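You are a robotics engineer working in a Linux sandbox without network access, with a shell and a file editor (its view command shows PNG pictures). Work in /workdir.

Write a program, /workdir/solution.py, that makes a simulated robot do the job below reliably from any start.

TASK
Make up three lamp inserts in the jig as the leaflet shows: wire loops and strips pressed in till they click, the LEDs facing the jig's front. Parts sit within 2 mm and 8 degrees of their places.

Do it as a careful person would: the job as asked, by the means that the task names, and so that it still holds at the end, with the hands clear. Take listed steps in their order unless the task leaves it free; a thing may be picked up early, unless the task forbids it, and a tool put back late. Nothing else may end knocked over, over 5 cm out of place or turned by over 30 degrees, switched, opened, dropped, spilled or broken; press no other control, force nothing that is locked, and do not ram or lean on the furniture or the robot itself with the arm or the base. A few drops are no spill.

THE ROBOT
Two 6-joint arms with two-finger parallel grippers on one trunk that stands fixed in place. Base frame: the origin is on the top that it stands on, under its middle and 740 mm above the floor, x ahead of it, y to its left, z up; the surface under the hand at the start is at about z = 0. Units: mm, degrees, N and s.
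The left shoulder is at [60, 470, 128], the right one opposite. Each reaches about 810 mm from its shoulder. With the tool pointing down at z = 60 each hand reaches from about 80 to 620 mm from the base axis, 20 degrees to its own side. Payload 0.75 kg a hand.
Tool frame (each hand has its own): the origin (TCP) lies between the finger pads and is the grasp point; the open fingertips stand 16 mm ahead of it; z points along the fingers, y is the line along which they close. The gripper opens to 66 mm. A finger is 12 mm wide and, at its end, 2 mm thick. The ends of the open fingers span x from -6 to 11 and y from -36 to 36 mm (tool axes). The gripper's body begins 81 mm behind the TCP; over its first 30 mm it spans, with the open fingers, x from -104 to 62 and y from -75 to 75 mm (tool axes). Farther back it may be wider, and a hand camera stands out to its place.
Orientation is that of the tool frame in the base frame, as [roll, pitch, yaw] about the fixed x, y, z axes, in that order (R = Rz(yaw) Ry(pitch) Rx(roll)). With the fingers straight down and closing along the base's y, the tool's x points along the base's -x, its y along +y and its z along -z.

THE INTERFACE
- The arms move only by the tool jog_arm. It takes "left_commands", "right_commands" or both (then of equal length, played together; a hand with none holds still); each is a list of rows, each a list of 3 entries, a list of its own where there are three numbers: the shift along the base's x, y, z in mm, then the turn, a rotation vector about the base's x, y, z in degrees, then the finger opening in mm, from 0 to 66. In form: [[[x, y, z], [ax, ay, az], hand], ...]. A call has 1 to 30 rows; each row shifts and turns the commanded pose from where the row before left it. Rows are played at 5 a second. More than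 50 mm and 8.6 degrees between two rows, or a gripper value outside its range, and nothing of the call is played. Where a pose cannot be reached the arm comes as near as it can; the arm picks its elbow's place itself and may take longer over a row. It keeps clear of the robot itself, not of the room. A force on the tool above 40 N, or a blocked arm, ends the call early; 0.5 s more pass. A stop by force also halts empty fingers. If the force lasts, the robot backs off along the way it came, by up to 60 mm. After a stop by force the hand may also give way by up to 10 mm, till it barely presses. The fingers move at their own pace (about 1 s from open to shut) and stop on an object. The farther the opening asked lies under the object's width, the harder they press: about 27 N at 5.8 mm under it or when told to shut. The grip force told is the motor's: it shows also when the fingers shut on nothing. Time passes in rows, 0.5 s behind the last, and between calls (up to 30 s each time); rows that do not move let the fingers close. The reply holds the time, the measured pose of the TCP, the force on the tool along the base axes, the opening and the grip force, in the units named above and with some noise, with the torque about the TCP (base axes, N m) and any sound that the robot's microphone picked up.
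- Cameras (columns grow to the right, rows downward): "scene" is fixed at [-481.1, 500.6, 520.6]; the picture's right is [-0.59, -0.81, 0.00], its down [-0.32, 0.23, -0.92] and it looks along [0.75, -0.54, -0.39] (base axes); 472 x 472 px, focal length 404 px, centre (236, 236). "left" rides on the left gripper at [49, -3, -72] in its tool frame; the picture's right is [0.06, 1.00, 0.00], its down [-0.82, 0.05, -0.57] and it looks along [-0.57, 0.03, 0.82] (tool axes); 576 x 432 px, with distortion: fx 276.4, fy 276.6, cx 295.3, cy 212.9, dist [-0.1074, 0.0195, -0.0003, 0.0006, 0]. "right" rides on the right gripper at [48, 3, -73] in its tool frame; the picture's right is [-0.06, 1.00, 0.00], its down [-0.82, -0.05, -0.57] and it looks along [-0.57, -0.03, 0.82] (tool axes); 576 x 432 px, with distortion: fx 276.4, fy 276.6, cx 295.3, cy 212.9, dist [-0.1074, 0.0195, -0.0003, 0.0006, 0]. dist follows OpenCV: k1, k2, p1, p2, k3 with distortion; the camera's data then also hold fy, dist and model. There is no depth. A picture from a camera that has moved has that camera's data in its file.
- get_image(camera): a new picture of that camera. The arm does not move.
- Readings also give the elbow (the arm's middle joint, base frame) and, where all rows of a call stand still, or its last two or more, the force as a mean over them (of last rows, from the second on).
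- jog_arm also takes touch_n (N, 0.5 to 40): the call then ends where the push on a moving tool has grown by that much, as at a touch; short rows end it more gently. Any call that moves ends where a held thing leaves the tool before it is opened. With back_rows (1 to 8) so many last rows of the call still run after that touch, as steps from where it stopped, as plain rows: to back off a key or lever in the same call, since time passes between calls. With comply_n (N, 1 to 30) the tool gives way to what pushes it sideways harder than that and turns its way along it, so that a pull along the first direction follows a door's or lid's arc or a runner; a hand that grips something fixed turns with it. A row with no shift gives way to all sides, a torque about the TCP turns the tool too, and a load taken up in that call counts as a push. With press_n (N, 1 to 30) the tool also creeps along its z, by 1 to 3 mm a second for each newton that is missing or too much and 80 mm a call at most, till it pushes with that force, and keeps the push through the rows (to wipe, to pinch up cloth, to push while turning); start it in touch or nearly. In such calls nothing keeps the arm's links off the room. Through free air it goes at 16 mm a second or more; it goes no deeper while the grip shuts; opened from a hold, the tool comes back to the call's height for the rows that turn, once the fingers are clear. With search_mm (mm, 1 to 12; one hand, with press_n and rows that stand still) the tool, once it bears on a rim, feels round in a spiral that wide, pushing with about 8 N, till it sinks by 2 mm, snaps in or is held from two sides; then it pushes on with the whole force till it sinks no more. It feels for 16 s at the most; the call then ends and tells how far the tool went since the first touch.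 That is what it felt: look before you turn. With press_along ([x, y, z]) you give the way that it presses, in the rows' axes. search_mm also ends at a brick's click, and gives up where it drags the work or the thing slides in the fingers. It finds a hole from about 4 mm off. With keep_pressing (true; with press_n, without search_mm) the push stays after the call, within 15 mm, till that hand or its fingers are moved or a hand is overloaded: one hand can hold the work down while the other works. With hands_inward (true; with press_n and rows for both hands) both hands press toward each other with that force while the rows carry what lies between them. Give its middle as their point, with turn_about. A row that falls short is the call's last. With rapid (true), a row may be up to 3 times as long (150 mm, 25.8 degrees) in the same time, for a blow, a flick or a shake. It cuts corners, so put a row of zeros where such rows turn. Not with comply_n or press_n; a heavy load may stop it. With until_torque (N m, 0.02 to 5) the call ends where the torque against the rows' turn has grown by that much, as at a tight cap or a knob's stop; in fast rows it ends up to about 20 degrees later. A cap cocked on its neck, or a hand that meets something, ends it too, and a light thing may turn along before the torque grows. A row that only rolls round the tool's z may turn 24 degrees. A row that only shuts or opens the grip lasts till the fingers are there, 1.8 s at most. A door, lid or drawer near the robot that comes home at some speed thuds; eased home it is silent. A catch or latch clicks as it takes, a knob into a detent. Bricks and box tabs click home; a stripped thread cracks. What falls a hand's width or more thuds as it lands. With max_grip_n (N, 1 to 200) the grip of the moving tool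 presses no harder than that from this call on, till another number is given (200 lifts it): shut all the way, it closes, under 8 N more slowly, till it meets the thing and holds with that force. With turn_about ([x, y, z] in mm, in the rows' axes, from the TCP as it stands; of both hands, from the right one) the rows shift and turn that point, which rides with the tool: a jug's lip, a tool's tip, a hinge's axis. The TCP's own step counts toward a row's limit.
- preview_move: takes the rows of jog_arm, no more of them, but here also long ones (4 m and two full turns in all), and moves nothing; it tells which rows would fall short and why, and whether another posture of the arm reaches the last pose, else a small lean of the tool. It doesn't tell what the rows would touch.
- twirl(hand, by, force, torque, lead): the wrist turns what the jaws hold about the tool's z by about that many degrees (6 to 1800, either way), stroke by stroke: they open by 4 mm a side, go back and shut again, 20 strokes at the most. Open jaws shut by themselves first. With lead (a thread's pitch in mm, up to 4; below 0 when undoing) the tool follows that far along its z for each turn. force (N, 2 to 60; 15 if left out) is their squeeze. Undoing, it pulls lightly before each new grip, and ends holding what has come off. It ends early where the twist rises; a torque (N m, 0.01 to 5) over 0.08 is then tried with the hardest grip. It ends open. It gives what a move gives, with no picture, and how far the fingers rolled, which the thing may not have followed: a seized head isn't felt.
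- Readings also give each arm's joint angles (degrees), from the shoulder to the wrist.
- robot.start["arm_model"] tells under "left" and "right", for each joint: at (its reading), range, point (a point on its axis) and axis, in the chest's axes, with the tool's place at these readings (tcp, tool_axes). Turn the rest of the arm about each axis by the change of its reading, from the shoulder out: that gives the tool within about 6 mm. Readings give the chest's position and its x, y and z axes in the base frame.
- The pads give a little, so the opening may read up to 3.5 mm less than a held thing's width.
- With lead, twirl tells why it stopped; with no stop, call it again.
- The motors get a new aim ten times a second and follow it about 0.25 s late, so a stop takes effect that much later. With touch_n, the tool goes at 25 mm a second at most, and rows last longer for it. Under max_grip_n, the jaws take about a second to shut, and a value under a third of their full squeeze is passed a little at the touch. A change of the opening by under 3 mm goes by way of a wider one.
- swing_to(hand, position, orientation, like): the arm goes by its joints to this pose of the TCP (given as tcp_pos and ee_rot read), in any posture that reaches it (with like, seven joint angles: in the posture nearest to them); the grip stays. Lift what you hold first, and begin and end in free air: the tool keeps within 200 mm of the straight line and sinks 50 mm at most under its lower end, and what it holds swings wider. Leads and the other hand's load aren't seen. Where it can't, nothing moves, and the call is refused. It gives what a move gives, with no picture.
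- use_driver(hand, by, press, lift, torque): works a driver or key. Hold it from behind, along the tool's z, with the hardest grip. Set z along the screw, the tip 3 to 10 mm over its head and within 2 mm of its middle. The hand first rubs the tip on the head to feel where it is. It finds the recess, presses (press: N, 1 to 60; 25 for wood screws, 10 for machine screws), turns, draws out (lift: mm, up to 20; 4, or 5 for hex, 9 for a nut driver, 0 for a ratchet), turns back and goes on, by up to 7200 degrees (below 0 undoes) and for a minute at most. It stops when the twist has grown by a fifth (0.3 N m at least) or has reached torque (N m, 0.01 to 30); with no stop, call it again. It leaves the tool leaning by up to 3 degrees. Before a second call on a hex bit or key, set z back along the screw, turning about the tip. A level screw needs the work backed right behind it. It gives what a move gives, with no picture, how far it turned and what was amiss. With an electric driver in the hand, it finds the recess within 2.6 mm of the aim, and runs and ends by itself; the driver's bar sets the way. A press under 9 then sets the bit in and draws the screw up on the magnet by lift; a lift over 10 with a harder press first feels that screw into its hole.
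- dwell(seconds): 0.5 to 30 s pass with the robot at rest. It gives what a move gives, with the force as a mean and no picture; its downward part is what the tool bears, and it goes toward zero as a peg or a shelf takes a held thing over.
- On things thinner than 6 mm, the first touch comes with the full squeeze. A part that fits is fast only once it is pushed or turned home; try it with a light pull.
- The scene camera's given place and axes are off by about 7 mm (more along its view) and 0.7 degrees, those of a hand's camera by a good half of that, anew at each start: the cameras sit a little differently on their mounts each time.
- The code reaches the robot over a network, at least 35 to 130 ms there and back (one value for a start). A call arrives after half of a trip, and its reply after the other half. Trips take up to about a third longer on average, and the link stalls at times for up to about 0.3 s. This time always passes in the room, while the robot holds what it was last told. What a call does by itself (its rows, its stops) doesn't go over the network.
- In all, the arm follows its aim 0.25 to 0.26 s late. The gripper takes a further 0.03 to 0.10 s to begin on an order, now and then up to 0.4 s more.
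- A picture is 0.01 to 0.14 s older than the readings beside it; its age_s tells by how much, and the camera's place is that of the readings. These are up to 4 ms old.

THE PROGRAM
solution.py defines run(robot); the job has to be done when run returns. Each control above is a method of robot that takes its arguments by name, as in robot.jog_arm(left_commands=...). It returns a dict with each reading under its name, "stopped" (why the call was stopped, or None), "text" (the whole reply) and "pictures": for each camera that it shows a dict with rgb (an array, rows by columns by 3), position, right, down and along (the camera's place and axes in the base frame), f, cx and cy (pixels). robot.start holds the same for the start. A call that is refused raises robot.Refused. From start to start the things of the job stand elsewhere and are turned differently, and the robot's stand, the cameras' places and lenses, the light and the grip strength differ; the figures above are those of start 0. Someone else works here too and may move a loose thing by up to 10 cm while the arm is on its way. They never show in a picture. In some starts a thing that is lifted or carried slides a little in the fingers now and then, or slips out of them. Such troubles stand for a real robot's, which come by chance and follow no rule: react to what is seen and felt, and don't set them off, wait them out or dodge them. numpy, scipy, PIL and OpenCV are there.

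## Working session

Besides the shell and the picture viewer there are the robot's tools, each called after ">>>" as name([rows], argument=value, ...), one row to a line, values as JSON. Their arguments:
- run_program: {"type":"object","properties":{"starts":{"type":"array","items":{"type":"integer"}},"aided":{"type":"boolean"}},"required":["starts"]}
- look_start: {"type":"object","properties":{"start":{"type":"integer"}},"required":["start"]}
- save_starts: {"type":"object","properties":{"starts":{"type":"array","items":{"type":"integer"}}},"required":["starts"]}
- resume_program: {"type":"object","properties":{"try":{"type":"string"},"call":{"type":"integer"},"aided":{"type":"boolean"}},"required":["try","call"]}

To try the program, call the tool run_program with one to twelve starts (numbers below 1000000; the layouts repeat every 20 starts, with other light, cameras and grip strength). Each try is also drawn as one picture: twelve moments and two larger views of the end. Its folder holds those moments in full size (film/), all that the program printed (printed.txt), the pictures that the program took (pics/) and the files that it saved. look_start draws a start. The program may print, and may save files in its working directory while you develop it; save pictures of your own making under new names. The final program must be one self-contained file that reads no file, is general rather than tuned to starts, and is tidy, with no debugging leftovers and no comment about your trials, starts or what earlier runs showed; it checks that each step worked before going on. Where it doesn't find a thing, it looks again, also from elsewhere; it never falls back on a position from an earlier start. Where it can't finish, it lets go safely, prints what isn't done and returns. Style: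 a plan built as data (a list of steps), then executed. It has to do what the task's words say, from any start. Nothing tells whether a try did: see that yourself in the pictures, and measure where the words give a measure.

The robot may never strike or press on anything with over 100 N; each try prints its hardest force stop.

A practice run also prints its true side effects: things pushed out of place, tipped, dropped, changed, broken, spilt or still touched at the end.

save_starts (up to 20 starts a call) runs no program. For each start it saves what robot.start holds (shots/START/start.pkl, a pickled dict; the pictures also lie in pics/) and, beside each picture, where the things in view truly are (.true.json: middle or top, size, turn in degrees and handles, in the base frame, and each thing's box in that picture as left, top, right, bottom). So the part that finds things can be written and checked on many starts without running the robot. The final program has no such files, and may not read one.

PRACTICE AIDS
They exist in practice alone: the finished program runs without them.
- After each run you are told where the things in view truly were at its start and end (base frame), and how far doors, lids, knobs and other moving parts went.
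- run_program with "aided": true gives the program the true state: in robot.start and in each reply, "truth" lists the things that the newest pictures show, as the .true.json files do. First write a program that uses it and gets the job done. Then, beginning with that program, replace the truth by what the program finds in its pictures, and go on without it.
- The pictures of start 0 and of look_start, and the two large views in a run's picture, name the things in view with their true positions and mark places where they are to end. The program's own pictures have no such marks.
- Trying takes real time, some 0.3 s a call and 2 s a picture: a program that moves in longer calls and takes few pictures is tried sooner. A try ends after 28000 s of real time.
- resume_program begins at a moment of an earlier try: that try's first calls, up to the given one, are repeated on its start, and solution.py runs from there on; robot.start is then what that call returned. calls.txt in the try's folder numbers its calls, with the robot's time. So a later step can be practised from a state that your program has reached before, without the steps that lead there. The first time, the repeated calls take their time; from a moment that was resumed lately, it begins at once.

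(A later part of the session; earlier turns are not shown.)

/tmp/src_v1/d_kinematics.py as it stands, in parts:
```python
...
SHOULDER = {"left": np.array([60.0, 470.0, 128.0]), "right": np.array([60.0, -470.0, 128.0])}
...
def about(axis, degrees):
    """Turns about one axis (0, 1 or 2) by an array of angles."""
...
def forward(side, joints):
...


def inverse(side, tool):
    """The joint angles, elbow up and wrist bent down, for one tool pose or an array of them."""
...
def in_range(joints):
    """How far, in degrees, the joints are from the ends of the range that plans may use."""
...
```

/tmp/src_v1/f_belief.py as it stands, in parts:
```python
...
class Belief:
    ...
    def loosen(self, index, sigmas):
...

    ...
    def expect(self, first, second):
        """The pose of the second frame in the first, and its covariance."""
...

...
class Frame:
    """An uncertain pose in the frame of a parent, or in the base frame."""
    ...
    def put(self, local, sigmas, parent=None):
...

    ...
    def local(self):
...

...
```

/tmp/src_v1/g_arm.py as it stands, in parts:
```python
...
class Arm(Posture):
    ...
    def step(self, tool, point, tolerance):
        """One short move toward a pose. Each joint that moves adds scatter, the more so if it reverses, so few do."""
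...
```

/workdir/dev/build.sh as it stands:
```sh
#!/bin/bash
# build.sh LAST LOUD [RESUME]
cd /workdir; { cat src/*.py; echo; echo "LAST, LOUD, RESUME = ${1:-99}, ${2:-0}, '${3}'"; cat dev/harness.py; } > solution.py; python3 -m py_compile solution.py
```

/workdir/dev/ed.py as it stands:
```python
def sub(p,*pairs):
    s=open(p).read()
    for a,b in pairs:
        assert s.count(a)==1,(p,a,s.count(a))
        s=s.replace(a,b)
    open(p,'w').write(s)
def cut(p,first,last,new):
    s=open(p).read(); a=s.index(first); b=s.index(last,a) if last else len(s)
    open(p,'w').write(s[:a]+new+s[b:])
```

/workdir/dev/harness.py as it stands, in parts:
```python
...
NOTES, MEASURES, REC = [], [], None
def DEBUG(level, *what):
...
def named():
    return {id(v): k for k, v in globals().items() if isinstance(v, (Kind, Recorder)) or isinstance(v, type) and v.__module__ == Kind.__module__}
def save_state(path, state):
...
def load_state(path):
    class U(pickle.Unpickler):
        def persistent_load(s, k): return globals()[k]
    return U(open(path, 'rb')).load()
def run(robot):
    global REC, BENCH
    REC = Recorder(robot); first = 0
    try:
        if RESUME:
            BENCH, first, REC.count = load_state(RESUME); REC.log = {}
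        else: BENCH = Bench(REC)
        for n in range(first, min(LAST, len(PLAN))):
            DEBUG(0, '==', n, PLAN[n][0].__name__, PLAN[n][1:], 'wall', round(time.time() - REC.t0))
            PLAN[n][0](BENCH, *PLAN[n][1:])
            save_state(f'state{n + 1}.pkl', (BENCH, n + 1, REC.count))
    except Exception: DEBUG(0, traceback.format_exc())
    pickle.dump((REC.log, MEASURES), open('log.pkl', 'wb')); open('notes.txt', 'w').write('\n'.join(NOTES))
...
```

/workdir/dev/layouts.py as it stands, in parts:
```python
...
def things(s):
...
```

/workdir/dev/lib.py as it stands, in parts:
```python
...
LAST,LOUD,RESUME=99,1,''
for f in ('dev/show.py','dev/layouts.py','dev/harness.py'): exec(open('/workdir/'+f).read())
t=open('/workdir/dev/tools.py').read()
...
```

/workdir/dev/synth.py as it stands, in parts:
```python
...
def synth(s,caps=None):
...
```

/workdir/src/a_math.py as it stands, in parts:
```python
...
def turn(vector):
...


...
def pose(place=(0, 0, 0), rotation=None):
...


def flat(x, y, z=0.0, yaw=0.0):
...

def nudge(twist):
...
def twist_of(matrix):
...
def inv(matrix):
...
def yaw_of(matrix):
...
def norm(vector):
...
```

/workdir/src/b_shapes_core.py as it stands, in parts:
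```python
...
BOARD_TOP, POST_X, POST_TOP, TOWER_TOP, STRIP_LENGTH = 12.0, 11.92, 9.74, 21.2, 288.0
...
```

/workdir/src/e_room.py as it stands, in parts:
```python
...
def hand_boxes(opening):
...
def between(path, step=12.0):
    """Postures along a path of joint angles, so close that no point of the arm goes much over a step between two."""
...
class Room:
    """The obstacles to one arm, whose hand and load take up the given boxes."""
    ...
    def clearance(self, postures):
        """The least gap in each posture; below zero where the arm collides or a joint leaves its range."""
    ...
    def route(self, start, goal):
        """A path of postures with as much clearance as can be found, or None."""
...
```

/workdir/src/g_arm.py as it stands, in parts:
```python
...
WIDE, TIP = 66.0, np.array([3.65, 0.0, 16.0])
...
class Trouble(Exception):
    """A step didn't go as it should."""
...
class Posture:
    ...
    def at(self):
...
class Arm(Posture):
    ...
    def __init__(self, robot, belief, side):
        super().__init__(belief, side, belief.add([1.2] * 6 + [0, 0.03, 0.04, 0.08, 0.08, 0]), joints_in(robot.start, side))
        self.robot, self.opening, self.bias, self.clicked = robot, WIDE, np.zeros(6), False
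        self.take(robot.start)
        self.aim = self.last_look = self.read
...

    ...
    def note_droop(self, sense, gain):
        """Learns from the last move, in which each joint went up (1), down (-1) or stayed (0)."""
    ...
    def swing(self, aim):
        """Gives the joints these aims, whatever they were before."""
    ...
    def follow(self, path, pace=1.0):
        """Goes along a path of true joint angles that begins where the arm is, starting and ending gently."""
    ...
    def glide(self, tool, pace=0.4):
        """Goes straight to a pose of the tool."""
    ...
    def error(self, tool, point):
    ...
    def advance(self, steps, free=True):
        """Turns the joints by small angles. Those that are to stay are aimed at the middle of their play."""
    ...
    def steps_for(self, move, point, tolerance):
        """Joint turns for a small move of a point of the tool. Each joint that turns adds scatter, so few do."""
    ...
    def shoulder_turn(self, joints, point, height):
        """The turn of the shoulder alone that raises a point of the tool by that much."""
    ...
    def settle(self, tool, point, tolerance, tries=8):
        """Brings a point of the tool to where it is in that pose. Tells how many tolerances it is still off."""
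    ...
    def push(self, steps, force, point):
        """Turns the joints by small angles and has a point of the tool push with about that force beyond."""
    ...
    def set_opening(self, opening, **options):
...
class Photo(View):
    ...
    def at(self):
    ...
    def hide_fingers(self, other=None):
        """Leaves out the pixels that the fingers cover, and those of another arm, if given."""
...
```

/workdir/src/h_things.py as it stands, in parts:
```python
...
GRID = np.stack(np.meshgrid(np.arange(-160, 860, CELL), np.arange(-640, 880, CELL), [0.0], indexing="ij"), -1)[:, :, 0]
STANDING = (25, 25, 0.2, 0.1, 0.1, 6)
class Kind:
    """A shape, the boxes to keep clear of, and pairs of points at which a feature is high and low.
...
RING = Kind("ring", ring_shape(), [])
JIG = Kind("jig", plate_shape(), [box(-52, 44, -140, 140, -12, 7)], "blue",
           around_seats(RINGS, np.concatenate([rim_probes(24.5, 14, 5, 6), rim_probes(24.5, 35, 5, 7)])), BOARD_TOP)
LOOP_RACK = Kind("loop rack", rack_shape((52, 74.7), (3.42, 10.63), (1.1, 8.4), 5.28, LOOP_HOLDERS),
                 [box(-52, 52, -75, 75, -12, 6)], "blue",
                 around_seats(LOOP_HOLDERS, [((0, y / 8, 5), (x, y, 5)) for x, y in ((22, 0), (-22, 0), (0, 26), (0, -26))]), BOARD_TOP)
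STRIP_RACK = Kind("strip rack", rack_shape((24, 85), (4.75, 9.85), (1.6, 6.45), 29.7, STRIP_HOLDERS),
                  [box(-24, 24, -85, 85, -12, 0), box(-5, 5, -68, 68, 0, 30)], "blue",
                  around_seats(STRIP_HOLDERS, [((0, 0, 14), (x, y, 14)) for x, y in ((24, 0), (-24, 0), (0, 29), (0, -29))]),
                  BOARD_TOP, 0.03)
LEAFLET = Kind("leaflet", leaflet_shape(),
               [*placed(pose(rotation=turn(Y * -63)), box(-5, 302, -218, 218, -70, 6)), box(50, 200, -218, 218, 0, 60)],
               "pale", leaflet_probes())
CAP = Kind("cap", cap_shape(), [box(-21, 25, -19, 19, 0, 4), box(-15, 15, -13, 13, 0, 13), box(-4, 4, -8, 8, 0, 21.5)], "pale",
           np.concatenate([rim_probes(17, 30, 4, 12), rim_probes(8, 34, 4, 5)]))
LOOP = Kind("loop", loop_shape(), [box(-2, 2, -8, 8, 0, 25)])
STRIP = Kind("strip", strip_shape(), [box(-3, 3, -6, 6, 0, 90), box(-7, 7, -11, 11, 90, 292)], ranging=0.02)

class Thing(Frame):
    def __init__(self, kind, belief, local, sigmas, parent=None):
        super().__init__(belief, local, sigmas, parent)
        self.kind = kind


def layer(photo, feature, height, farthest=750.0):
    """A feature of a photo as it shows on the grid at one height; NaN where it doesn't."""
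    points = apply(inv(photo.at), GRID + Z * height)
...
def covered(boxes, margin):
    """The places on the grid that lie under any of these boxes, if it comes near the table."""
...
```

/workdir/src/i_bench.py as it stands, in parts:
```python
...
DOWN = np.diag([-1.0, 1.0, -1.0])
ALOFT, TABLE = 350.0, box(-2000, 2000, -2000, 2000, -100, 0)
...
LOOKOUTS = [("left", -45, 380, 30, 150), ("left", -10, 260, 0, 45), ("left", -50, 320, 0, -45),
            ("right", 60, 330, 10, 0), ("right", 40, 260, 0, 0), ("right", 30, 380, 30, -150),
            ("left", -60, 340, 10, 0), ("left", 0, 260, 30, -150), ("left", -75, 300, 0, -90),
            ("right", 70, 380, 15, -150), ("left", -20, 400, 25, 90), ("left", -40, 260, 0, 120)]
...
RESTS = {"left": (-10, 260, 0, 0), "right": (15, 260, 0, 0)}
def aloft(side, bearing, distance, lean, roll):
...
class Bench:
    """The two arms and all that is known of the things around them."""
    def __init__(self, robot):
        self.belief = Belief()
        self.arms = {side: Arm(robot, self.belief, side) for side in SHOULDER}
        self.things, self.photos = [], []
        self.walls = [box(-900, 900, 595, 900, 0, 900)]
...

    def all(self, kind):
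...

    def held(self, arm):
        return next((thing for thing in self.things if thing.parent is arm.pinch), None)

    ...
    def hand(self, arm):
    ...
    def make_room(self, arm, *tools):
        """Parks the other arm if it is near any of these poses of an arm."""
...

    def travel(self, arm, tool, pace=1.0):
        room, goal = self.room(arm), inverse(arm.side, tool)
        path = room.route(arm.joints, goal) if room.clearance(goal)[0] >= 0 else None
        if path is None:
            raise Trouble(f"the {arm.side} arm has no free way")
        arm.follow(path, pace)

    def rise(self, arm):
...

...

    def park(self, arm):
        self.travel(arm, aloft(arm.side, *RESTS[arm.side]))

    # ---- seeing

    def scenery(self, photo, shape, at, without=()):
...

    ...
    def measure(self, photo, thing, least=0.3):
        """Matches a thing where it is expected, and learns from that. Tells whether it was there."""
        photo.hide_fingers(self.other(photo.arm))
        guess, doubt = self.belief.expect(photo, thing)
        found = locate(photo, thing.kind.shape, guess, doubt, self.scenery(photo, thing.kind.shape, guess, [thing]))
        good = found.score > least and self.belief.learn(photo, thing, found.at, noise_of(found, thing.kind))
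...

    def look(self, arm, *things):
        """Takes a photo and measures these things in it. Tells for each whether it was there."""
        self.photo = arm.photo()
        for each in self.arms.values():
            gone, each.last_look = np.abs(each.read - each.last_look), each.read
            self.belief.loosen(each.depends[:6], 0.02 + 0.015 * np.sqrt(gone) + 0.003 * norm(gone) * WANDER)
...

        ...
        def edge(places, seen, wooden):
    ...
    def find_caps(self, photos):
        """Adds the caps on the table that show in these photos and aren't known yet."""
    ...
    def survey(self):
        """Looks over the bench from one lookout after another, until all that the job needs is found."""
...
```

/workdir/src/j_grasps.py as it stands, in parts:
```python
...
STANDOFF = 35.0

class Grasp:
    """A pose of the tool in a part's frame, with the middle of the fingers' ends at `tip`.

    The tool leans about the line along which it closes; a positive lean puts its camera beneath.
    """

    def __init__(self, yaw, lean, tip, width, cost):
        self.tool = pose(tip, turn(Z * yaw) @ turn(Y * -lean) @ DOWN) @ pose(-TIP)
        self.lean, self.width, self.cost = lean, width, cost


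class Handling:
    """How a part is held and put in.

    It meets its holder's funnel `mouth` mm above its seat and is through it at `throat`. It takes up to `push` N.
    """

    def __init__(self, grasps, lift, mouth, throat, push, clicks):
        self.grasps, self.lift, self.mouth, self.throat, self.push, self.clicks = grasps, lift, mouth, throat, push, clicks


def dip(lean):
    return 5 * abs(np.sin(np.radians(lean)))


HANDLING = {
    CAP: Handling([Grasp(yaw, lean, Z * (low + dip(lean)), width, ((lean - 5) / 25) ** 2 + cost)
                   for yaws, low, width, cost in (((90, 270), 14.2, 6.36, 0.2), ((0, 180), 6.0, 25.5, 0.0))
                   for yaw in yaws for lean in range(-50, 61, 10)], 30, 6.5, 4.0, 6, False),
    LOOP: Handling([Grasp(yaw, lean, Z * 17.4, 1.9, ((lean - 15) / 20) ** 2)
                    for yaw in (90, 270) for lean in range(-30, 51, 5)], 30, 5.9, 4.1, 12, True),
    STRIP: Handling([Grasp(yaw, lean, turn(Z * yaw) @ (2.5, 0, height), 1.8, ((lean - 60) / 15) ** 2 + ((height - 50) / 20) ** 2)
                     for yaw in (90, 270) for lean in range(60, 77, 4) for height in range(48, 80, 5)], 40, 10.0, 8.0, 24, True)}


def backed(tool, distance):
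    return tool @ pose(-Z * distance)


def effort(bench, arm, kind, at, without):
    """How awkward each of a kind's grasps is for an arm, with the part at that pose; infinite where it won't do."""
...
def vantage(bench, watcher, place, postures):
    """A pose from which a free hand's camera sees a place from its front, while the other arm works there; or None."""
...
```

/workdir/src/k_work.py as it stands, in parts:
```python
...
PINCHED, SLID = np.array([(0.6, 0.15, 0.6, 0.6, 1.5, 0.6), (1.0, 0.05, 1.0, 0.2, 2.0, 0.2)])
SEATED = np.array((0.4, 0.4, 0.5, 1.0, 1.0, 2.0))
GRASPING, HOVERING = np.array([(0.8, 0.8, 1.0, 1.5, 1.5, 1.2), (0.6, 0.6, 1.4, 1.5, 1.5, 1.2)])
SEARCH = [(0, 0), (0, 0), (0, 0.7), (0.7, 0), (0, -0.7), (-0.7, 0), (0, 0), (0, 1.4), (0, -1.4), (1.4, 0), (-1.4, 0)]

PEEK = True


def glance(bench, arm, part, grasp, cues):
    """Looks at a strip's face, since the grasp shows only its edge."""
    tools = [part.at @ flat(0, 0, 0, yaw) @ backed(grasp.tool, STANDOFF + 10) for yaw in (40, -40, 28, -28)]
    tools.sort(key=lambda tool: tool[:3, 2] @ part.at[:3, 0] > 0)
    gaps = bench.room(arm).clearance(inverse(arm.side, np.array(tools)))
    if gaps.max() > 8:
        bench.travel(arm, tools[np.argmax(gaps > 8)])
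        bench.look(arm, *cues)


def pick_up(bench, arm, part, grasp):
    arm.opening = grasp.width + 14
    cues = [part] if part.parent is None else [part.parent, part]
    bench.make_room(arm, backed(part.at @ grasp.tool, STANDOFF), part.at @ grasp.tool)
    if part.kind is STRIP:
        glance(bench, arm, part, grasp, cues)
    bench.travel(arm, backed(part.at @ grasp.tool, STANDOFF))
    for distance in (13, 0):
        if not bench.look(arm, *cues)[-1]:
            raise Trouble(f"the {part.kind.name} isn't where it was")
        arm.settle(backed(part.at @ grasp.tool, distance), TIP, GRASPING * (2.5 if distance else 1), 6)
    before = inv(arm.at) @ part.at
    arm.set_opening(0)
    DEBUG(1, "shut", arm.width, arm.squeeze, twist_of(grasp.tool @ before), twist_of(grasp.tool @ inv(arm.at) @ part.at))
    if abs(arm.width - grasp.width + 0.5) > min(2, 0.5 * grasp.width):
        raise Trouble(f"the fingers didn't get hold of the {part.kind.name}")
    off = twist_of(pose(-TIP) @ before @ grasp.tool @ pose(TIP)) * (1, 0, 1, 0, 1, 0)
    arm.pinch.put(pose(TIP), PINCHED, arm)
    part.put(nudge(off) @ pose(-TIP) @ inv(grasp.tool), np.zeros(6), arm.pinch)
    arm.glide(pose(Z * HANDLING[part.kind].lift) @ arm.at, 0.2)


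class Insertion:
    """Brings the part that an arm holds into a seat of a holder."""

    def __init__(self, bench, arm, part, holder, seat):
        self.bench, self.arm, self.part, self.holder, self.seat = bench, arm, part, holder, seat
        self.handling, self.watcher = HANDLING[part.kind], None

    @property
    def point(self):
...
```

```bash
cd /workdir; cat > /tmp/p.py <<'E'
exec(open('/workdir/dev/ed.py').read())
cut('src/j_grasps.py','class Grasp:',None,'''class Grasp:
    """A pose of the tool in a part's frame, with the middle of the fingers' ends at `tip`.

    The tool leans about the line along which it closes; a positive lean puts its camera beneath.
    With a skew it comes at the part that much askew, and the fingers turn the part straight as they shut.
    """

    def __init__(self, yaw, lean, tip, width, cost, skew=0):
        self.tool = pose(tip, turn(Z * yaw) @ turn(Y * -lean) @ DOWN) @ pose(-TIP)
        self.coming = flat(0, 0, 0, skew) @ self.tool
        self.width, self.opening, self.cost = width, width + 14 + 3 * (skew != 0), cost + (skew / 7) ** 2

    def holds(self, width):
        return max(self.width - 3.5, 0.14 * self.width) < width < self.width + 1.5


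class Handling:
    """How a part is held and put in.

    It meets its holder's funnel `mouth` mm above its seat and is through it at `throat`. It takes up to `push` N.
    """

    def __init__(self, grasps, lift, mouth, throat, push, clicks):
        self.grasps, self.lift, self.mouth, self.throat, self.push, self.clicks = grasps, lift, mouth, throat, push, clicks


def dip(lean):
    return 5 * abs(np.sin(np.radians(lean)))


HANDLING = {
    CAP: Handling([Grasp(yaw, lean, Z * (low + dip(lean)), width, ((lean - 5) / 25) ** 2 + cost, skew)
                   for yaws, low, width, cost, skews in (((90, 270), 14.2, 6.36, 0.2, (0, 12, -12, 24, -24)), ((0, 180), 6.0, 25.5, 0.0, (0,)))
                   for yaw in yaws for lean in (*range(-50, 51, 10), 55, 60, 68) for skew in skews], 30, 6.5, 4.0, 6, False),
    LOOP: Handling([Grasp(yaw, lean, Z * 17.4, 1.9, ((lean - 15) / 20) ** 2)
                    for yaw in (90, 270) for lean in range(-30, 51, 5)], 30, 5.9, 4.1, 12, True),
    STRIP: Handling([Grasp(yaw, lean, turn(Z * yaw) @ (2.5, 0, height), 1.8, ((lean - 60) / 15) ** 2 + ((height - 50) / 20) ** 2)
                     for yaw in (90, 270) for lean in range(60, 77, 4) for height in range(48, 80, 5)], 40, 8.5, 6.5, 12, True)}


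def backed(tool, distance):
    return tool @ pose(-Z * distance)


def effort(bench, arm, kind, at, part=None):
    """How awkward each of a kind's grasps is for an arm, to take a part or to leave one at a pose; infinite where it won't do."""
    handling = HANDLING[kind]
    tools = at @ np.array([grasp.coming if part else grasp.tool for grasp in handling.grasps])
    joints = inverse(arm.side, np.array([tools, pose(Z * handling.lift) @ tools, backed(tools, STANDOFF)]))
    margin = np.where(np.ptp(joints, axis=0).max(1) < 50, in_range(joints).min(0), -1)
    near = [thing for thing in bench.things if thing.kind is not LEAFLET and norm((thing.at - at)[:2, 3]) < 30]
    obstacles = np.concatenate([bench.obstacles([part, *near, *map(bench.held, bench.arms.values())]), [pose(-Z * 6) @ TABLE]])
    openings, gap = np.array([grasp.opening for grasp in handling.grasps]), np.full(len(tools), -1.0)
    for opening in np.unique(openings[margin > 0]):
        these = (margin > 0) & (openings == opening)
        gap[these] = Room(arm.side, obstacles, hand_boxes(opening)).clearance(joints[:, these]).reshape(3, -1).min(0)
    cost = (np.square(np.maximum(0, 14 - margin) / 7) + np.square(np.maximum(0, 16 - gap) / 5)
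            + np.square(np.maximum(0, 62 - joints[0, :, 2]) / 12))
    return np.where(gap > 3, cost, np.inf)


class Way:
    """An arm and a grasp that take a part to a pose."""

    def __init__(self, cost, arm, part, grasp, goal):
        self.cost, self.arm, self.part, self.grasp, self.goal = cost, arm, part, grasp, goal


def choose(bench, parts, goals, extras=None):
    """The least awkward way to take one of these parts to one of these poses, each of which may have an extra cost."""
    kind, ways = parts[0].kind, []
    grasps, extras = HANDLING[kind].grasps, np.zeros(len(goals)) if extras is None else extras
    for arm in bench.arms.values():
        leaving = [effort(bench, arm, kind, goal) + extra for goal, extra in zip(goals, extras)]
        for part in parts:
            taking = effort(bench, arm, kind, part.at, part) + [grasp.cost + 6 * part.misses.count(grasp) for grasp in grasps]
            ways += [Way((taking + cost).min(), arm, part, grasps[(taking + cost).argmin()], goal) for cost, goal in zip(leaving, goals)]
    return min(ways, key=lambda way: way.cost)


def free_spots(bench):
    """Places on the table near the jig with room for a cap and a hand."""
    jig, taken = bench.all(JIG)[0].at[:3, 3], covered(bench.obstacles(), 55)
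    places = GRID[::12, ::12][~taken[::12, ::12]]
    return sorted(places, key=lambda place: norm(place - jig - (-110, 150, 0)))[:8]


def choose_stopover(bench, caps, goal):
    """The least awkward way to take a cap to a free spot, from which a new grasp takes it on to a pose."""
    spots = [flat(*place, yaw) for place in free_spots(bench) for yaw in range(0, 360, 45)]
    costs = np.array([grasp.cost for grasp in HANDLING[CAP].grasps])
    leaving = {arm: effort(bench, arm, CAP, goal) + costs for arm in bench.arms.values()}
    onward = [min((effort(bench, arm, CAP, spot) + cost).min() for arm, cost in leaving.items()) for spot in spots]
    return choose(bench, caps, spots, onward)
''')
sub('src/h_things.py',('''class Thing(Frame):
    def __init__(self, kind, belief, local, sigmas, parent=None):
        super().__init__(belief, local, sigmas, parent)
        self.kind = kind
''','''class Thing(Frame):
    """`home` tells that a part is fitted and checked; `misses` lists the grasps that didn't get hold of it."""
    home, misses = False, ()

    def __init__(self, kind, belief, local, sigmas, parent=None):
        super().__init__(belief, local, sigmas, parent)
        self.kind = kind
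'''))
sub('src/i_bench.py',('''    # ---- seeing
''','''    def vantage(self, arm, place, height, bearing, distances, others=None):
        """A pose from which a free hand's camera sees a place, or None.

        It looks from about `height` degrees over the place and `bearing` degrees to either side of its x axis.
        """
        heading, lean, roll, aside, distance = np.array(list(itertools.product(
            range(0, 360, 15), range(0, 81, 10), (0, 180), (12, 25, 38), distances)), float).T
        tools = about(2, heading) @ about(1, -lean) @ pose(rotation=DOWN) @ about(2, roll)
        sights = (tools @ about(1, -aside))[:, :3, 2]
        tools[:, :3, 3] = place[:3, 3] - sights * distance[:, None] - tools[:, :3, :3] @ arm.camera.local[:3, 3]
        joints, seen = inverse(arm.side, tools), -sights @ place[:3, :3]
        over = np.degrees(np.arcsin(np.clip(seen[:, 2], -1, 1))) - height
        beside = np.degrees(np.abs(np.arctan2(seen[:, 1], seen[:, 0]))) - bearing
        cost = distance / 40 + np.square(over / 12) + np.square(beside / 20) + np.linalg.norm(joints - arm.joints, axis=1) / 150
        likely = np.flatnonzero((in_range(joints) > 5) & (np.abs(over - 3) < 20) & (np.abs(beside) < 51))
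        gap = self.room(arm, others).clearance(joints[likely])
        if not (gap > 18).any():
            return None
        best = likely[np.argmin(np.where(gap > 18, cost[likely] - gap / 8, np.inf))]
        DEBUG(1, "vantage", distance[best], over[best] + height, beside[best] + bearing, lean[best], roll[best], aside[best], gap[likely == best], joints[best])
        return tools[best]

    def outlooks(self, place):
        """Photos of the table round a place, from ever new sides."""
        for arm in self.arms.values():
            arm.opening = arm.opening if self.held(arm) else WIDE
        arms = sorted(self.arms.values(), key=lambda arm: norm(place - SHOULDER[arm.side]))
        self.park(arms[1])
        toward = SHOULDER[arms[0].side] - place
        sides = np.degrees(np.arctan2(toward[1], toward[0])) + np.array([0, 100, -100, 180])
        plans = [(arm, flat(*place, yaw)) for arm in arms for yaw in sides] + [(self.arms[each[0]], each) for each in LOOKOUTS]
        for arm, aim in plans:
            tool = aloft(*aim) if isinstance(aim, tuple) else self.vantage(arm, aim, 65, 0, (280, 340, 400))
            if tool is not None and self.reach(arm, tool):
                self.look(arm, *self.all(JIG))
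                yield self.photo

    # ---- seeing
'''),
('''    def travel(self, arm, tool, pace=1.0):
        room, goal = self.room(arm), inverse(arm.side, tool)
        path = room.route(arm.joints, goal) if room.clearance(goal)[0] >= 0 else None
        if path is None:
            raise Trouble(f"the {arm.side} arm has no free way")
        arm.follow(path, pace)
''','''    def reach(self, arm, tool):
        """Takes the tool to a pose by a free way. Tells whether there is one."""
        room, goal = self.room(arm), inverse(arm.side, tool)
        path = room.route(arm.joints, goal) if room.clearance(goal)[0] >= 0 else None
        if path is not None:
            arm.follow(path)
        return path is not None

    def travel(self, arm, tool):
        if not self.reach(arm, tool):
            self.park(self.other(arm))
            if not self.reach(arm, tool):
                raise Trouble(f"the {arm.side} arm has no free way")
'''),
('''        self.travel(arm, aloft(arm.side, *RESTS[arm.side]))
''','''        rest = aloft(arm.side, *RESTS[arm.side])
        if np.abs(inverse(arm.side, rest) - arm.joints).max() > 8:
            self.reach(arm, rest)
'''),
('''    def held(self, arm):''','''    def loose(self, kind):
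        """The parts of a kind that lie on the table or stand in their rack."""
        return [part for part in self.all(kind) if part.parent is None or getattr(part.parent, "kind", None) in (LOOP_RACK, STRIP_RACK)]

    def forget(self, part):
        self.lost.append((part.kind, part.at[:3, 3] * [1, 1, 0]))
        self.things.remove(part)

    def held(self, arm):'''),
('self.things, self.photos = [], []','self.things, self.photos, self.lost = [], [], []'),
('''        photo.hide_fingers(self.other(photo.arm))
        guess, doubt = self.belief.expect(photo, thing)
''','''        guess, doubt = self.belief.expect(photo, thing)
'''),
('''        self.photo = arm.photo()
''','''        self.photo = arm.photo()
        self.photo.hide_fingers(self.other(arm))
'''))
cut('src/k_work.py','PEEK = True',None,'''def glance(bench, arm, part, grasp, cues):
    """Looks at a strip's face, since the grasp shows only its edge."""
    tools = [part.at @ flat(0, 0, 0, yaw) @ backed(grasp.coming, STANDOFF + 10) for yaw in (40, -40, 28, -28)]
    tools.sort(key=lambda tool: tool[:3, 2] @ part.at[:3, 0] > 0)
    gaps = bench.room(arm).clearance(inverse(arm.side, np.array(tools)))
    if gaps.max() > 8 and bench.reach(arm, tools[np.argmax(gaps > 8)]):
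        bench.look(arm, *cues)


def sight(bench, arm, part, cues):
    """Measures a part that is about to be taken. One that has left the table's spot is given up for lost."""
    if bench.look(arm, *cues)[-1]:
        return
    bench.belief.loosen(part.index, SEATED * 3)
    if not bench.measure(bench.photo, part):
        part.misses += (arm.grasp,)
        if part.parent is None:
            bench.forget(part)
        raise Trouble(f"the {part.kind.name} isn't seen where it was")


def pick_up(bench, way):
    arm, part, grasp = way.arm, way.part, way.grasp
    arm.opening, arm.grasp = grasp.opening, grasp
    cues = [part] if part.parent is None else [part.parent, part]
    bench.make_room(arm, backed(part.at @ grasp.coming, STANDOFF), part.at @ grasp.coming)
    if part.kind is STRIP:
        glance(bench, arm, part, grasp, cues)
    bench.travel(arm, backed(part.at @ grasp.coming, STANDOFF))
    for distance in (16, 0):
        sight(bench, arm, part, cues)
        arm.settle(backed(part.at @ grasp.coming, distance), TIP, GRASPING * (2.5 if distance else 1), 6)
    before = inv(arm.at) @ part.at
    arm.set_opening(0)
    DEBUG(1, "shut", arm.width, arm.squeeze, twist_of(before @ grasp.coming))
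    if not grasp.holds(arm.width):
        part.misses += (grasp,)
        bench.belief.loosen(part.index, SEATED * 2)
        arm.set_opening(grasp.opening)
        raise Trouble(f"the fingers didn't get hold of the {part.kind.name}")
    off = twist_of(pose(-TIP) @ before @ grasp.coming @ pose(TIP)) * (1, 0, 1, 0, 1, 0)
    arm.pinch.put(pose(TIP), PINCHED, arm)
    part.put(nudge(off) @ pose(-TIP) @ inv(grasp.tool), np.zeros(6), arm.pinch)
    arm.glide(pose(Z * HANDLING[part.kind].lift) @ arm.at, 0.2)


class Insertion:
    """Brings the part that an arm holds into a seat of a holder."""

    def __init__(self, bench, arm, holder, seat):
        self.bench, self.arm, self.part, self.holder, self.seat = bench, arm, bench.held(arm), holder, seat
        self.handling, self.watcher = HANDLING[self.part.kind], None

    @property
    def point(self):
        return (inv(self.arm.at) @ self.part.at)[:3, 3]

    def seated(self, height=0.0, aside=(0, 0)):
        """The tool's pose with the part that far from its seat."""
        return self.holder.at @ self.seat @ pose((*aside, height)) @ inv(self.part.at) @ self.arm.at

    def over(self, height, aside=(0, 0)):
        """The tool's pose, that high over the mouth, from which the shoulder alone lowers the part into it."""
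        entered = inverse(self.arm.side, self.seated(self.handling.mouth - 1, aside))
        return forward(self.arm.side, entered + self.arm.shoulder_turn(entered, self.point, height + 1))

    def left(self):
        return self.arm.error(self.seated(), self.point)

    def look(self, slid):
        """Measures the part and its holder. Tells whether the part was seen, and its place over the seat is well known."""
        bench, seen = self.bench, False
        if not self.arm.grasp.holds(self.arm.width):
            raise Trouble(f"the {self.part.kind.name} has left the fingers")
        bench.belief.loosen(self.arm.pinch.index, SLID * slid)
        fitted = [thing for thing in bench.things if thing.parent is self.holder and self.part.kind is STRIP]
        for arm in filter(None, (self.watcher, self.arm)):
            found = bench.look(arm, self.holder, *fitted, self.part)[-1]
            if not found and not seen:
                bench.belief.loosen(self.arm.pinch.index, SLID * 3)
                found = bench.measure(bench.photo, self.part)
            seen |= found
        doubt = np.sqrt(np.diag(bench.belief.expect(self.holder, self.part)[1]))
        DEBUG(1, "doubt", seen, doubt, "pinch", bench.belief.mean[self.arm.pinch.index])
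        return seen and doubt[:2].max() < 1.3

    def post_watcher(self, bearing):
        """Brings the other hand's camera to where it sees the part and its seat."""
        other, place = self.bench.other(self.arm), self.holder.at @ self.seat @ pose(Z * (self.handling.mouth + 8))
        other.opening = WIDE
        postures = [self.arm.joints, *inverse(self.arm.side, np.array([self.over(25), self.seated()]))]
        tool = self.bench.vantage(other, place, 30, bearing, (130, 160, 195, 235, 280), postures)
        if tool is not None and self.bench.reach(other, tool):
            self.watcher = other

    def approach(self):
        bench = self.bench
        if self.part.kind is STRIP:
            self.post_watcher(25)
        if not self.watcher:
            bench.make_room(self.arm, self.over(25), self.seated())
        bench.travel(self.arm, self.over(25))
        bench.belief.loosen(self.holder.index, SEATED * 0.5 * self.handling.clicks)
        self.look(1)

    def hover(self, aside):
        """Brings the part just over the mouth, until a look calls for little change. Tells whether it is sure to be there."""
        self.arm.settle(self.over(3.5, aside), self.point, HOVERING * 2, 4)
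        for _ in range(3):
            sure = self.look(0.4)
            off = self.arm.error(self.over(3, aside), self.point)
            self.arm.settle(self.over(3, aside), self.point, HOVERING)
            if norm(off[:2]) < 2.2 and norm(off[3:]) < 4:
                return sure
        return False

    def lower(self):
        """Lowers the part to where it is in the funnel or through it."""
        arm, handling = self.arm, self.handling
        for _ in range(4):
            steps = arm.shoulder_turn(arm.joints, self.point, self.left()[2] + handling.throat - 2)
            arm.advance(steps, False)
            if -self.left()[2] < handling.mouth + 1.2:
                return
            DEBUG(1, "lower", self.left())
            arm.note_droop(np.sign(steps), 0.4)

    def press(self):
        """Pushes the part down, the harder the longer it sticks, then eases off. Tells whether it went home."""
        arm, handling, force, before = self.arm, self.handling, 0, np.inf
        for _ in range(20):
            left = self.left()
            height = -left[2]
            DEBUG(1, "press", force, left, arm.clicked, arm.reply[arm.side + "_ft_force"])
            stuck, before = before - height < 0.6, height
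            down = force > 0 and stuck and height < 1.5
            force += 3 * stuck
            limit = 6 if height > handling.throat - 0.5 else handling.push
            if (arm.clicked if handling.clicks else down) or force > limit or norm(left[:2]) > 4 or norm(left[3:]) > 8:
                break
            arm.push(arm.steps_for(np.r_[0, 0, -1 if stuck else -3, 0.7 * left[3:]], self.point, HOVERING), -Z * force, self.point)
        arm.push(np.zeros(6), -Z * 1.5, self.point)
        DEBUG(1, "eased", self.left(), arm.clicked, arm.reply[arm.side + "_ft_force"])
        return arm.clicked if handling.clicks else down

    def run(self):
        self.approach()
        for attempt, aside in enumerate(SEARCH):
            if attempt and attempt % 2 == 0:
                self.post_watcher((25, 60, 0)[attempt // 2 % 3])
            if self.hover(aside) or attempt > 2:
                self.arm.clicked = False
                self.lower()
                if self.press():
                    return
                self.look(0.5)
                self.arm.glide(pose(Z * (self.left()[2] + self.handling.mouth + 5)) @ self.arm.at, 0.2)
        raise Trouble(f"the {self.part.kind.name} doesn't go in")


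def let_go(arm, part, local, sigmas, parent=None):
    arm.set_opening(arm.grasp.width + 7)
    part.put(local, sigmas, parent)
    arm.glide(backed(arm.at, STANDOFF), 0.2)


def put_in(bench, arm, holder, seat):
    """Puts the held part in, lets go, and checks that it stayed clicked and sits right."""
    insertion, part = Insertion(bench, arm, holder, seat), bench.held(arm)
    insertion.run()
    let_go(arm, part, seat, SEATED, holder)
    stayed, arm.clicked = arm.clicked == HANDLING[part.kind].clicks, False
    seen = [bench.look(each, holder, part)[-1] for each in filter(None, (arm, insertion.watcher))]
    off = twist_of(inv(seat) @ part.local)
    DEBUG(1, "seated", stayed, seen, off)
    part.home = stayed and any(seen) and norm(off[:3]) < 2 and norm(off[3:]) < 6
    if not part.home:
        raise Trouble(f"the {part.kind.name} doesn't sit right")


def set_down(bench, arm, spot):
    """Stands the held part on the table."""
    part = bench.held(arm)
    insertion = Insertion(bench, arm, Frame(bench.belief, spot, np.zeros(6)), np.eye(4))
    bench.travel(arm, insertion.seated(35))
    bench.look(arm, part)
    arm.settle(insertion.seated(7), insertion.point, HOVERING * 3, 4)
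    insertion.press()
    let_go(arm, part, flat(*part.at[:2, 3], 0, yaw_of(part.at)), np.array(STANDING) * (0.1, 0.1, 1, 1, 1, 0.5))
    bench.look(arm, part)


def find_again(bench):
    """Looks for the caps that aren't known, first round the place where one was last seen."""
    place = bench.lost[-1][1] if bench.lost else bench.all(JIG)[0].at[:3, 3] * [1, 1, 0]
    for photo in bench.outlooks(place):
        bench.find_caps([photo])
        if len(bench.all(CAP)) == 3:
            return


def recover(bench):
    """After a trouble, takes stock of what the hands hold and draws them back from what they may touch."""
    for arm in bench.arms.values():
        if arm.reply["stopped"]:
            arm.swing(arm.read + arm.droop)
        part = bench.held(arm)
        if part and not arm.grasp.holds(arm.width):
            bench.forget(part)
            part = None
        if bench.room(arm).clearance(arm.joints)[0] < 8:
            arm.glide(pose(Z * 25) @ arm.at if part else backed(arm.at, STANDOFF), 0.2)


# ---------------------------------------------------------------- the plan

class Step:
    """A part goes into a ring, if it is a cap, or else into a seat of the cap in that ring."""
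    TRIES = 6

    def __init__(self, name, kind, ring, seat):
        self.name, self.kind, self.ring, self.seat = f"{name} in the {('right', 'middle', 'left')[ring]} ring", kind, ring, seat

    def holder(self, bench):
        ring = bench.all(RING)[self.ring]
        return ring if self.kind is CAP else next((cap for cap in bench.all(CAP) if cap.parent is ring and cap.home), None)

    def occupant(self, bench):
        holder = self.holder(bench)
        return next((part for part in bench.all(self.kind) if holder and part.parent is holder and np.allclose(part.nominal, self.seat)), None)

    def done(self, bench):
        return getattr(self.occupant(bench), "home", False)

    def fetch(self, bench):
        """Picks up a part for this step, by a grasp that can also put it in. Gives the arm that holds it."""
        goal, occupant = self.holder(bench).at @ self.seat, self.occupant(bench)
        if self.kind is CAP and len(bench.all(CAP)) < 3:
            find_again(bench)
        parts = [occupant] if occupant else bench.loose(self.kind)
        if not parts:
            raise Trouble(f"no {self.kind.name} is found")
        way = choose(bench, parts, [goal])
        if self.kind is CAP and way.cost > 12 and (stopover := choose_stopover(bench, parts, goal)).cost + 5 < way.cost:
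            DEBUG(1, "stopover", stopover.cost, stopover.arm.side, stopover.part.at[:3, 3], stopover.goal[:3, 3], twist_of(stopover.grasp.coming))
            pick_up(bench, stopover)
            set_down(bench, stopover.arm, stopover.goal)
            way = choose(bench, [stopover.part], [goal])
        DEBUG(1, "chosen", self.kind.name, way.cost, way.arm.side, way.part.at[:3, 3], way.grasp.width, way.grasp.cost)
        if np.isinf(way.cost):
            raise Trouble(f"no hand can take a {self.kind.name} there")
        pick_up(bench, way)
        return way.arm

    def do(self, bench):
        holding = [arm for arm in bench.arms.values() if bench.held(arm)]
        put_in(bench, holding[0] if holding else self.fetch(bench), self.holder(bench), self.seat)


PLAN = ([Step("cap", CAP, ring, np.eye(4)) for ring in (0, 2, 1)]
        + [Step(name, LOOP, ring, pose((x, 0, 3.8))) for ring in (2, 1, 0) for name, x in (("back loop", -POST_X), ("front loop", POST_X))]
        + [Step("strip", STRIP, ring, pose((0, 0, 12.7))) for ring in (0, 1, 2)])


def carry_out(bench, step):
    for _ in range(step.TRIES):
        try:
            return step.do(bench)
        except Trouble as trouble:
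            print(f"{step.name}: {trouble}")
            DEBUG(1, "TROUBLE", trouble)
            recover(bench)
''')
s=open('dev/harness.py').read()
a=s.index('        else: BENCH = Bench(REC)'); b=s.index('    except Exception: DEBUG')
s=s[:a]+'''            for k, v in dict(lost=[]).items(): BENCH.__dict__.setdefault(k, v)
        else: BENCH = Bench(REC)
        for n in range(first, min(LAST, len(PLAN) + 1)):
            DEBUG(1, '==', n, PLAN[n - 1].name if n else 'survey', 'wall', round(time.time() - REC.t0))
            if n == 0: BENCH.survey()
            else:
                carry_out(BENCH, PLAN[n - 1])
                if not PLAN[n - 1].done(BENCH): DEBUG(0, 'NOT DONE', n); break
            save_state(f'state{n + 1}.pkl', (BENCH, n + 1, REC.count))
        else:
            for arm in BENCH.arms.values(): BENCH.park(arm)
'''+s[b:]
s=s.replace('''    return {id(v): k for k, v in globals().items() if isinstance(v, (Kind, Recorder)) or isinstance(v, type) and v.__module__ == Kind.__module__}''','''    grasps = {id(g): f'HANDLING[{k}].grasps[{n}]' for k in ('CAP', 'LOOP', 'STRIP') for n, g in enumerate(HANDLING[globals()[k]].grasps)}
    return grasps | {id(v): k for k, v in globals().items() if isinstance(v, (Kind, Recorder)) or isinstance(v, type) and v.__module__ == Kind.__module__}''').replace('return globals()[k]','return eval(k)')
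open('dev/harness.py','w').write(s)
sub('src/g_arm.py',('self.robot, self.opening, self.bias, self.clicked = robot, WIDE, np.zeros(6), False','self.robot, self.opening, self.bias, self.clicked, self.grasp = robot, WIDE, np.zeros(6), False, None'))
E
python3 /tmp/p.py; cat > /tmp/t.py <<'E'
exec(open('/workdir/dev/lib.py').read()); exec(open('/workdir/dev/synth.py').read())
for s,caps in ((2,None),(14,None),(1,[(33,-68,40)]),(1,[(33,-68,130)]),(7,[(353,447,10)]),(7,[(353,447,100)])):
    b=synth(s,caps); goal=b.all(RING)[1].at
    for cap in b.all(CAP):
        t=time.time(); w=choose(b,[cap],[goal]); print(s,cap.at[:2,3],round(w.cost,1),w.arm.side,round(w.grasp.cost,1),round(time.time()-t,2))
        if w.cost>12:
            w=choose_stopover(b,[cap],goal); print('   stop',round(w.cost,1),w.arm.side,round(w.grasp.cost,1),w.goal[:2,3],yaw_of(w.goal),round(time.time()-t,2))
E
OMP_NUM_THREADS=1 python3 /tmp/t.py
```

```text
2 [398.35 289.27] 15.6 left 15.2 0.11
   stop 15.4 left 9.5 [ 32. 224.] 89.99999999999999 5.5
2 [ 97.27 307.35] 0.0 left 0.0 0.09
2 [ 91.96 124.8 ] 0.0 left 0.0 0.1
14 [99.75  8.93] 0.6 left 0.6 0.13
14 [550.11 242.01] inf left 5.0 0.08
   stop inf left 5.0 [176. 272.] 0.0 5.19
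14 [125.8  176.15] 0.0 left 0.0 0.1
1 [ 31.31 -69.41] inf left 5.0 0.12
   stop 4.9 right 2.2 [ 80. 128.] 45.00000000000001 5.09
1 [ 34.41 -69.69] 6.2 right 5.0 0.11
7 [350.83 446.62] 0.0 left 0.0 0.08
7 [353.38 444.83] 0.0 left 0.0 0.07
```

```bash
cd /workdir; cat > /tmp/p.py <<'E'
exec(open('/workdir/dev/ed.py').read())
cut('src/j_grasps.py','HANDLING = {','    LOOP: Handling','''SKEWS = (0, 12, -12, 20, -20)
# across the cap's tower, along it, and along its block: yaws, the lowest height of the fingers, width, cost and skews
CAP_HOLDS = [((90, 270), 14.2, 6.36, 0.2, SKEWS), ((0, 180), 14.2, 15.18, 2.0, SKEWS), ((0, 180), 6.0, 25.5, 0.0, (0,))]
HANDLING = {
    CAP: Handling([Grasp(yaw, lean, Z * (low + dip(lean)), width, ((lean - 5) / 25) ** 2 + cost, skew)
                   for yaws, low, width, cost, skews in CAP_HOLDS for yaw in yaws for skew in skews
                   for lean in (*range(-50, 51, 10), 55, 60, 68)], 30, 6.5, 4.0, 6, False),
''')
sub('src/j_grasps.py',('''that much askew, and the fingers turn the part straight as they shut.''','''that much askew, and the fingers may turn the part as they shut.'''),
('''        self.width, self.opening, self.cost = width, width + 14 + 3 * (skew != 0), cost + (skew / 7) ** 2
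''','''        self.width, self.opening, self.skew, self.cost = width, width + 14 + 2 * (skew != 0), skew, cost + (skew / 5) ** 2
'''),('< width < self.width + 1.5','< width < self.width + 1.5 + 0.25 * abs(self.skew)'))
sub('src/k_work.py',('''    part.put(nudge(off) @ pose(-TIP) @ inv(grasp.tool), np.zeros(6), arm.pinch)
''','''    askew = np.r_[np.zeros(5), grasp.skew / 2]
    part.put(nudge(off) @ pose(-TIP) @ inv(grasp.tool) @ nudge(-askew), 0.7 * askew, arm.pinch)
'''))
E
python3 /tmp/p.py; cat > /tmp/t.py <<'E'
exec(open('/workdir/dev/lib.py').read()); exec(open('/workdir/dev/synth.py').read())
b=synth(14); goal=b.all(RING)[1].at; cap=b.all(CAP)[1]; arm=b.arms['left']
print(b.all(LEAFLET)[0].at[:3,3],yaw_of(b.all(LEAFLET)[0].at))
e=effort(b,arm,CAP,cap.at,cap)
for n in np.argsort(e)[:6]:
    g=HANDLING[CAP].grasps[n]; t=cap.at@g.coming; J=inverse('left',np.array([t,pose(Z*30)@t,backed(t,35)]))
    print(round(e[n],1),g.width,g.skew,t[:3,2],J[0],Room('left',b.obstacles([cap]),hand_boxes(g.opening)).clearance(J),Room('left',[TABLE],hand_boxes(g.opening)).clearance(J))
w=choose_stopover(b,[cap],goal); print('   stop',round(w.cost,1),w.arm.side,round(w.grasp.cost,1),w.goal[:2,3],yaw_of(w.goal))
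t=time.time(); arm.opening=w.grasp.opening; p=b.room(arm).route(arm.joints,inverse('left',backed(cap.at@w.grasp.coming,35))); print(p is not None and b.room(arm).clearance(between(p)).min(),time.time()-t)
E
OMP_NUM_THREADS=1 python3 /tmp/t.py
```

```text
[397.06 -23.48   0.  ] -2.0
5.4 15.18 -12 [ 0.19 -0.91 -0.37] [ -4.29  40.52  95.09 -85.1   63.28 131.25] [ 4.43  7.64 10.36] [-8.65 21.35  4.46]
5.9 15.18 -12 [ 0.18 -0.85 -0.5 ] [ -5.94  37.61  94.14 -76.66  57.86 123.04] [4.16 3.83 6.71] [ 4.27 30.   21.77]
inf 25.5 0 [-0.31  0.7  -0.64] [-34.32  77.27  11.23  32.75 131.95  44.9 ] [-1. -1. -1.] [-1. -1. -1.]
inf 25.5 0 [-0.26  0.59 -0.77] [-33.12  74.91  11.23  25.61 126.17  42.15] [-1. -1. -1.] [-1. -1. -1.]
inf 25.5 0 [-0.2   0.46 -0.87] [-31.61  72.82  11.23  19.03 120.01  40.45] [-1. -1. -1.] [-1. -1. -1.]
inf 25.5 0 [-0.14  0.31 -0.94] [-29.79  71.08  11.23  12.73 113.53  39.68] [-1. -1. -1.] [-1. -1. -1.]
   stop 18.6 left 12.6 [ 32. 176.] 0.0
6.713316352609308 0.21787309646606445
```

```bash
cd /workdir; cat > /tmp/p.py <<'E'
exec(open('/workdir/dev/ed.py').read())
sub('src/j_grasps.py',('[pose(-Z * 6) @ TABLE]','[TABLE]'),('np.where(gap > 3, cost','np.where(gap > 2, cost'))
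E
python3 /tmp/p.py; OMP_NUM_THREADS=1 python3 /tmp/t.py | tail -8 | cut -c1-150; cat > /tmp/t2.py <<'E'
exec(open('/workdir/dev/lib.py').read()); exec(open('/workdir/dev/synth.py').read())
for s in range(20):
    b=synth(s); out=[]
    for cap in b.all(CAP): out.append(round(choose(b,[cap],[b.all(RING)[1].at]).cost,1))
    for r in (0,2): out.append(round(choose(b,b.all(CAP),[b.all(RING)[r].at]).cost,1))
    print(s,out,[round(choose(b,b.all(LOOP),[b.all(RING)[r].at@pose((0,0,3.8))]).cost,1) for r in range(3)],[round(choose(b,b.all(STRIP),[b.all(RING)[r].at@pose((0,0,12.7))]).cost,1) for r in range(3)])
E
OMP_NUM_THREADS=1 python3 /tmp/t2.py | sed 's/np.float64//g'; dev/build.sh 99 0
```

```text
5.9 15.18 -12 [ 0.18 -0.85 -0.5 ] [ -5.94  37.61  94.14 -76.66  57.86 123.04] [4.16 3.83 6.71] [ 4.27 30.   21.77]
inf 25.5 0 [-0.31  0.7  -0.64] [-34.32  77.27  11.23  32.75 131.95  44.9 ] [-1. -1. -1.] [-1. -1. -1.]
inf 25.5 0 [-0.26  0.59 -0.77] [-33.12  74.91  11.23  25.61 126.17  42.15] [-1. -1. -1.] [-1. -1. -1.]
inf 25.5 0 [-0.2   0.46 -0.87] [-31.61  72.82  11.23  19.03 120.01  40.45] [-1. -1. -1.] [-1. -1. -1.]
inf 25.5 0 [-0.14  0.31 -0.94] [-29.79  71.08  11.23  12.73 113.53  39.68] [-1. -1. -1.] [-1. -1. -1.]
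inf 25.5 0 [-0.07  0.16 -0.98] [-27.65  52.9   45.29   6.19  89.68  37.89] [-30.1  -28.1  -33.17] [13.07 30.   30.  ]
   stop 24.2 left 12.6 [ 32. 176.] 0.0
6.713316352609308 0.23964691162109375
0 [(0.2), (0.7), (0.2), (0.7), (0.3)] [(0.0), (0.0), (0.1)] [(0.0), (0.0), (0.0)]
1 [(0.7), (0.7), (0.7), (0.8), (0.8)] [(0.0), (0.0), (0.3)] [(0.2), (0.0), (0.0)]
2 [(20.8), (0.2), (0.2), (0.3), (0.3)] [(0.0), (0.0), (0.3)] [(0.2), (0.0), (0.0)]
3 [(0.2), (0.2), (0.2), (0.4), (0.3)] [(0.0), (0.0), (0.1)] [(0.0), (0.0), (0.0)]
4 [(0.2), (0.2), (0.2), (0.3), (0.3)] [(0.0), (0.8), (0.8)] [(0.0), (0.0), (0.0)]
5 [(0.3), (0.4), (0.2), (0.5), (0.3)] [(0.0), (0.0), (0.1)] [(0.0), (0.0), (0.0)]
6 [(0.2), (0.2), (0.2), (0.4), (0.3)] [(0.0), (0.0), (1.2)] [(0.0), (0.0), (0.0)]
7 [(0.2), (0.2), (0.2), (1.1), (0.3)] [(0.0), (0.0), (0.3)] [(0.0), (0.0), (0.0)]
8 [(0.2), (2.9), (0.2), (0.3), (0.3)] [(0.0), (0.4), (3.5)] [(0.0), (0.0), (0.0)]
9 [(1.6), (0.5), (0.2), (0.3), (0.3)] [(0.0), (0.1), (2.3)] [(0.0), (0.0), (0.0)]
10 [(0.3), (0.2), (0.6), (0.3), (0.3)] [(0.0), (0.4), (3.5)] [(0.0), (0.0), (0.0)]
11 [(3.9), (0.2), (0.2), (0.3), (0.3)] [(0.0), (0.0), (0.3)] [(0.0), (0.0), (0.0)]
12 [(0.2), (6.5), (0.8), (1.9), (0.5)] [(0.0), (0.0), (0.0)] [(0.4), (0.0), (0.0)]
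13 [(0.2), (0.2), (0.2), (0.3), (0.3)] [(0.0), (0.0), (1.2)] [(0.0), (0.0), (0.0)]
14 [(0.6), (inf), (0.2), (0.3), (0.3)] [(0.0), (0.0), (0.6)] [(0.0), (0.0), (0.0)]
15 [(0.2), (0.2), (0.2), (0.7), (0.3)] [(0.0), (0.0), (0.3)] [(0.0), (0.0), (0.0)]
16 [(1.1), (0.2), (0.2), (0.3), (0.3)] [(0.0), (0.4), (3.5)] [(0.0), (0.0), (0.0)]
17 [(0.2), (0.2), (1.0), (0.3), (0.3)] [(0.0), (0.0), (0.6)] [(0.0), (0.0), (0.0)]
18 [(0.6), (0.2), (0.3), (0.4), (0.3)] [(0.0), (0.0), (0.1)] [(0.0), (0.0), (0.0)]
19 [(0.2), (0.2), (0.2), (0.3), (0.3)] [(0.1), (1.5), (1.5)] [(0.0), (0.0), (0.0)]
```

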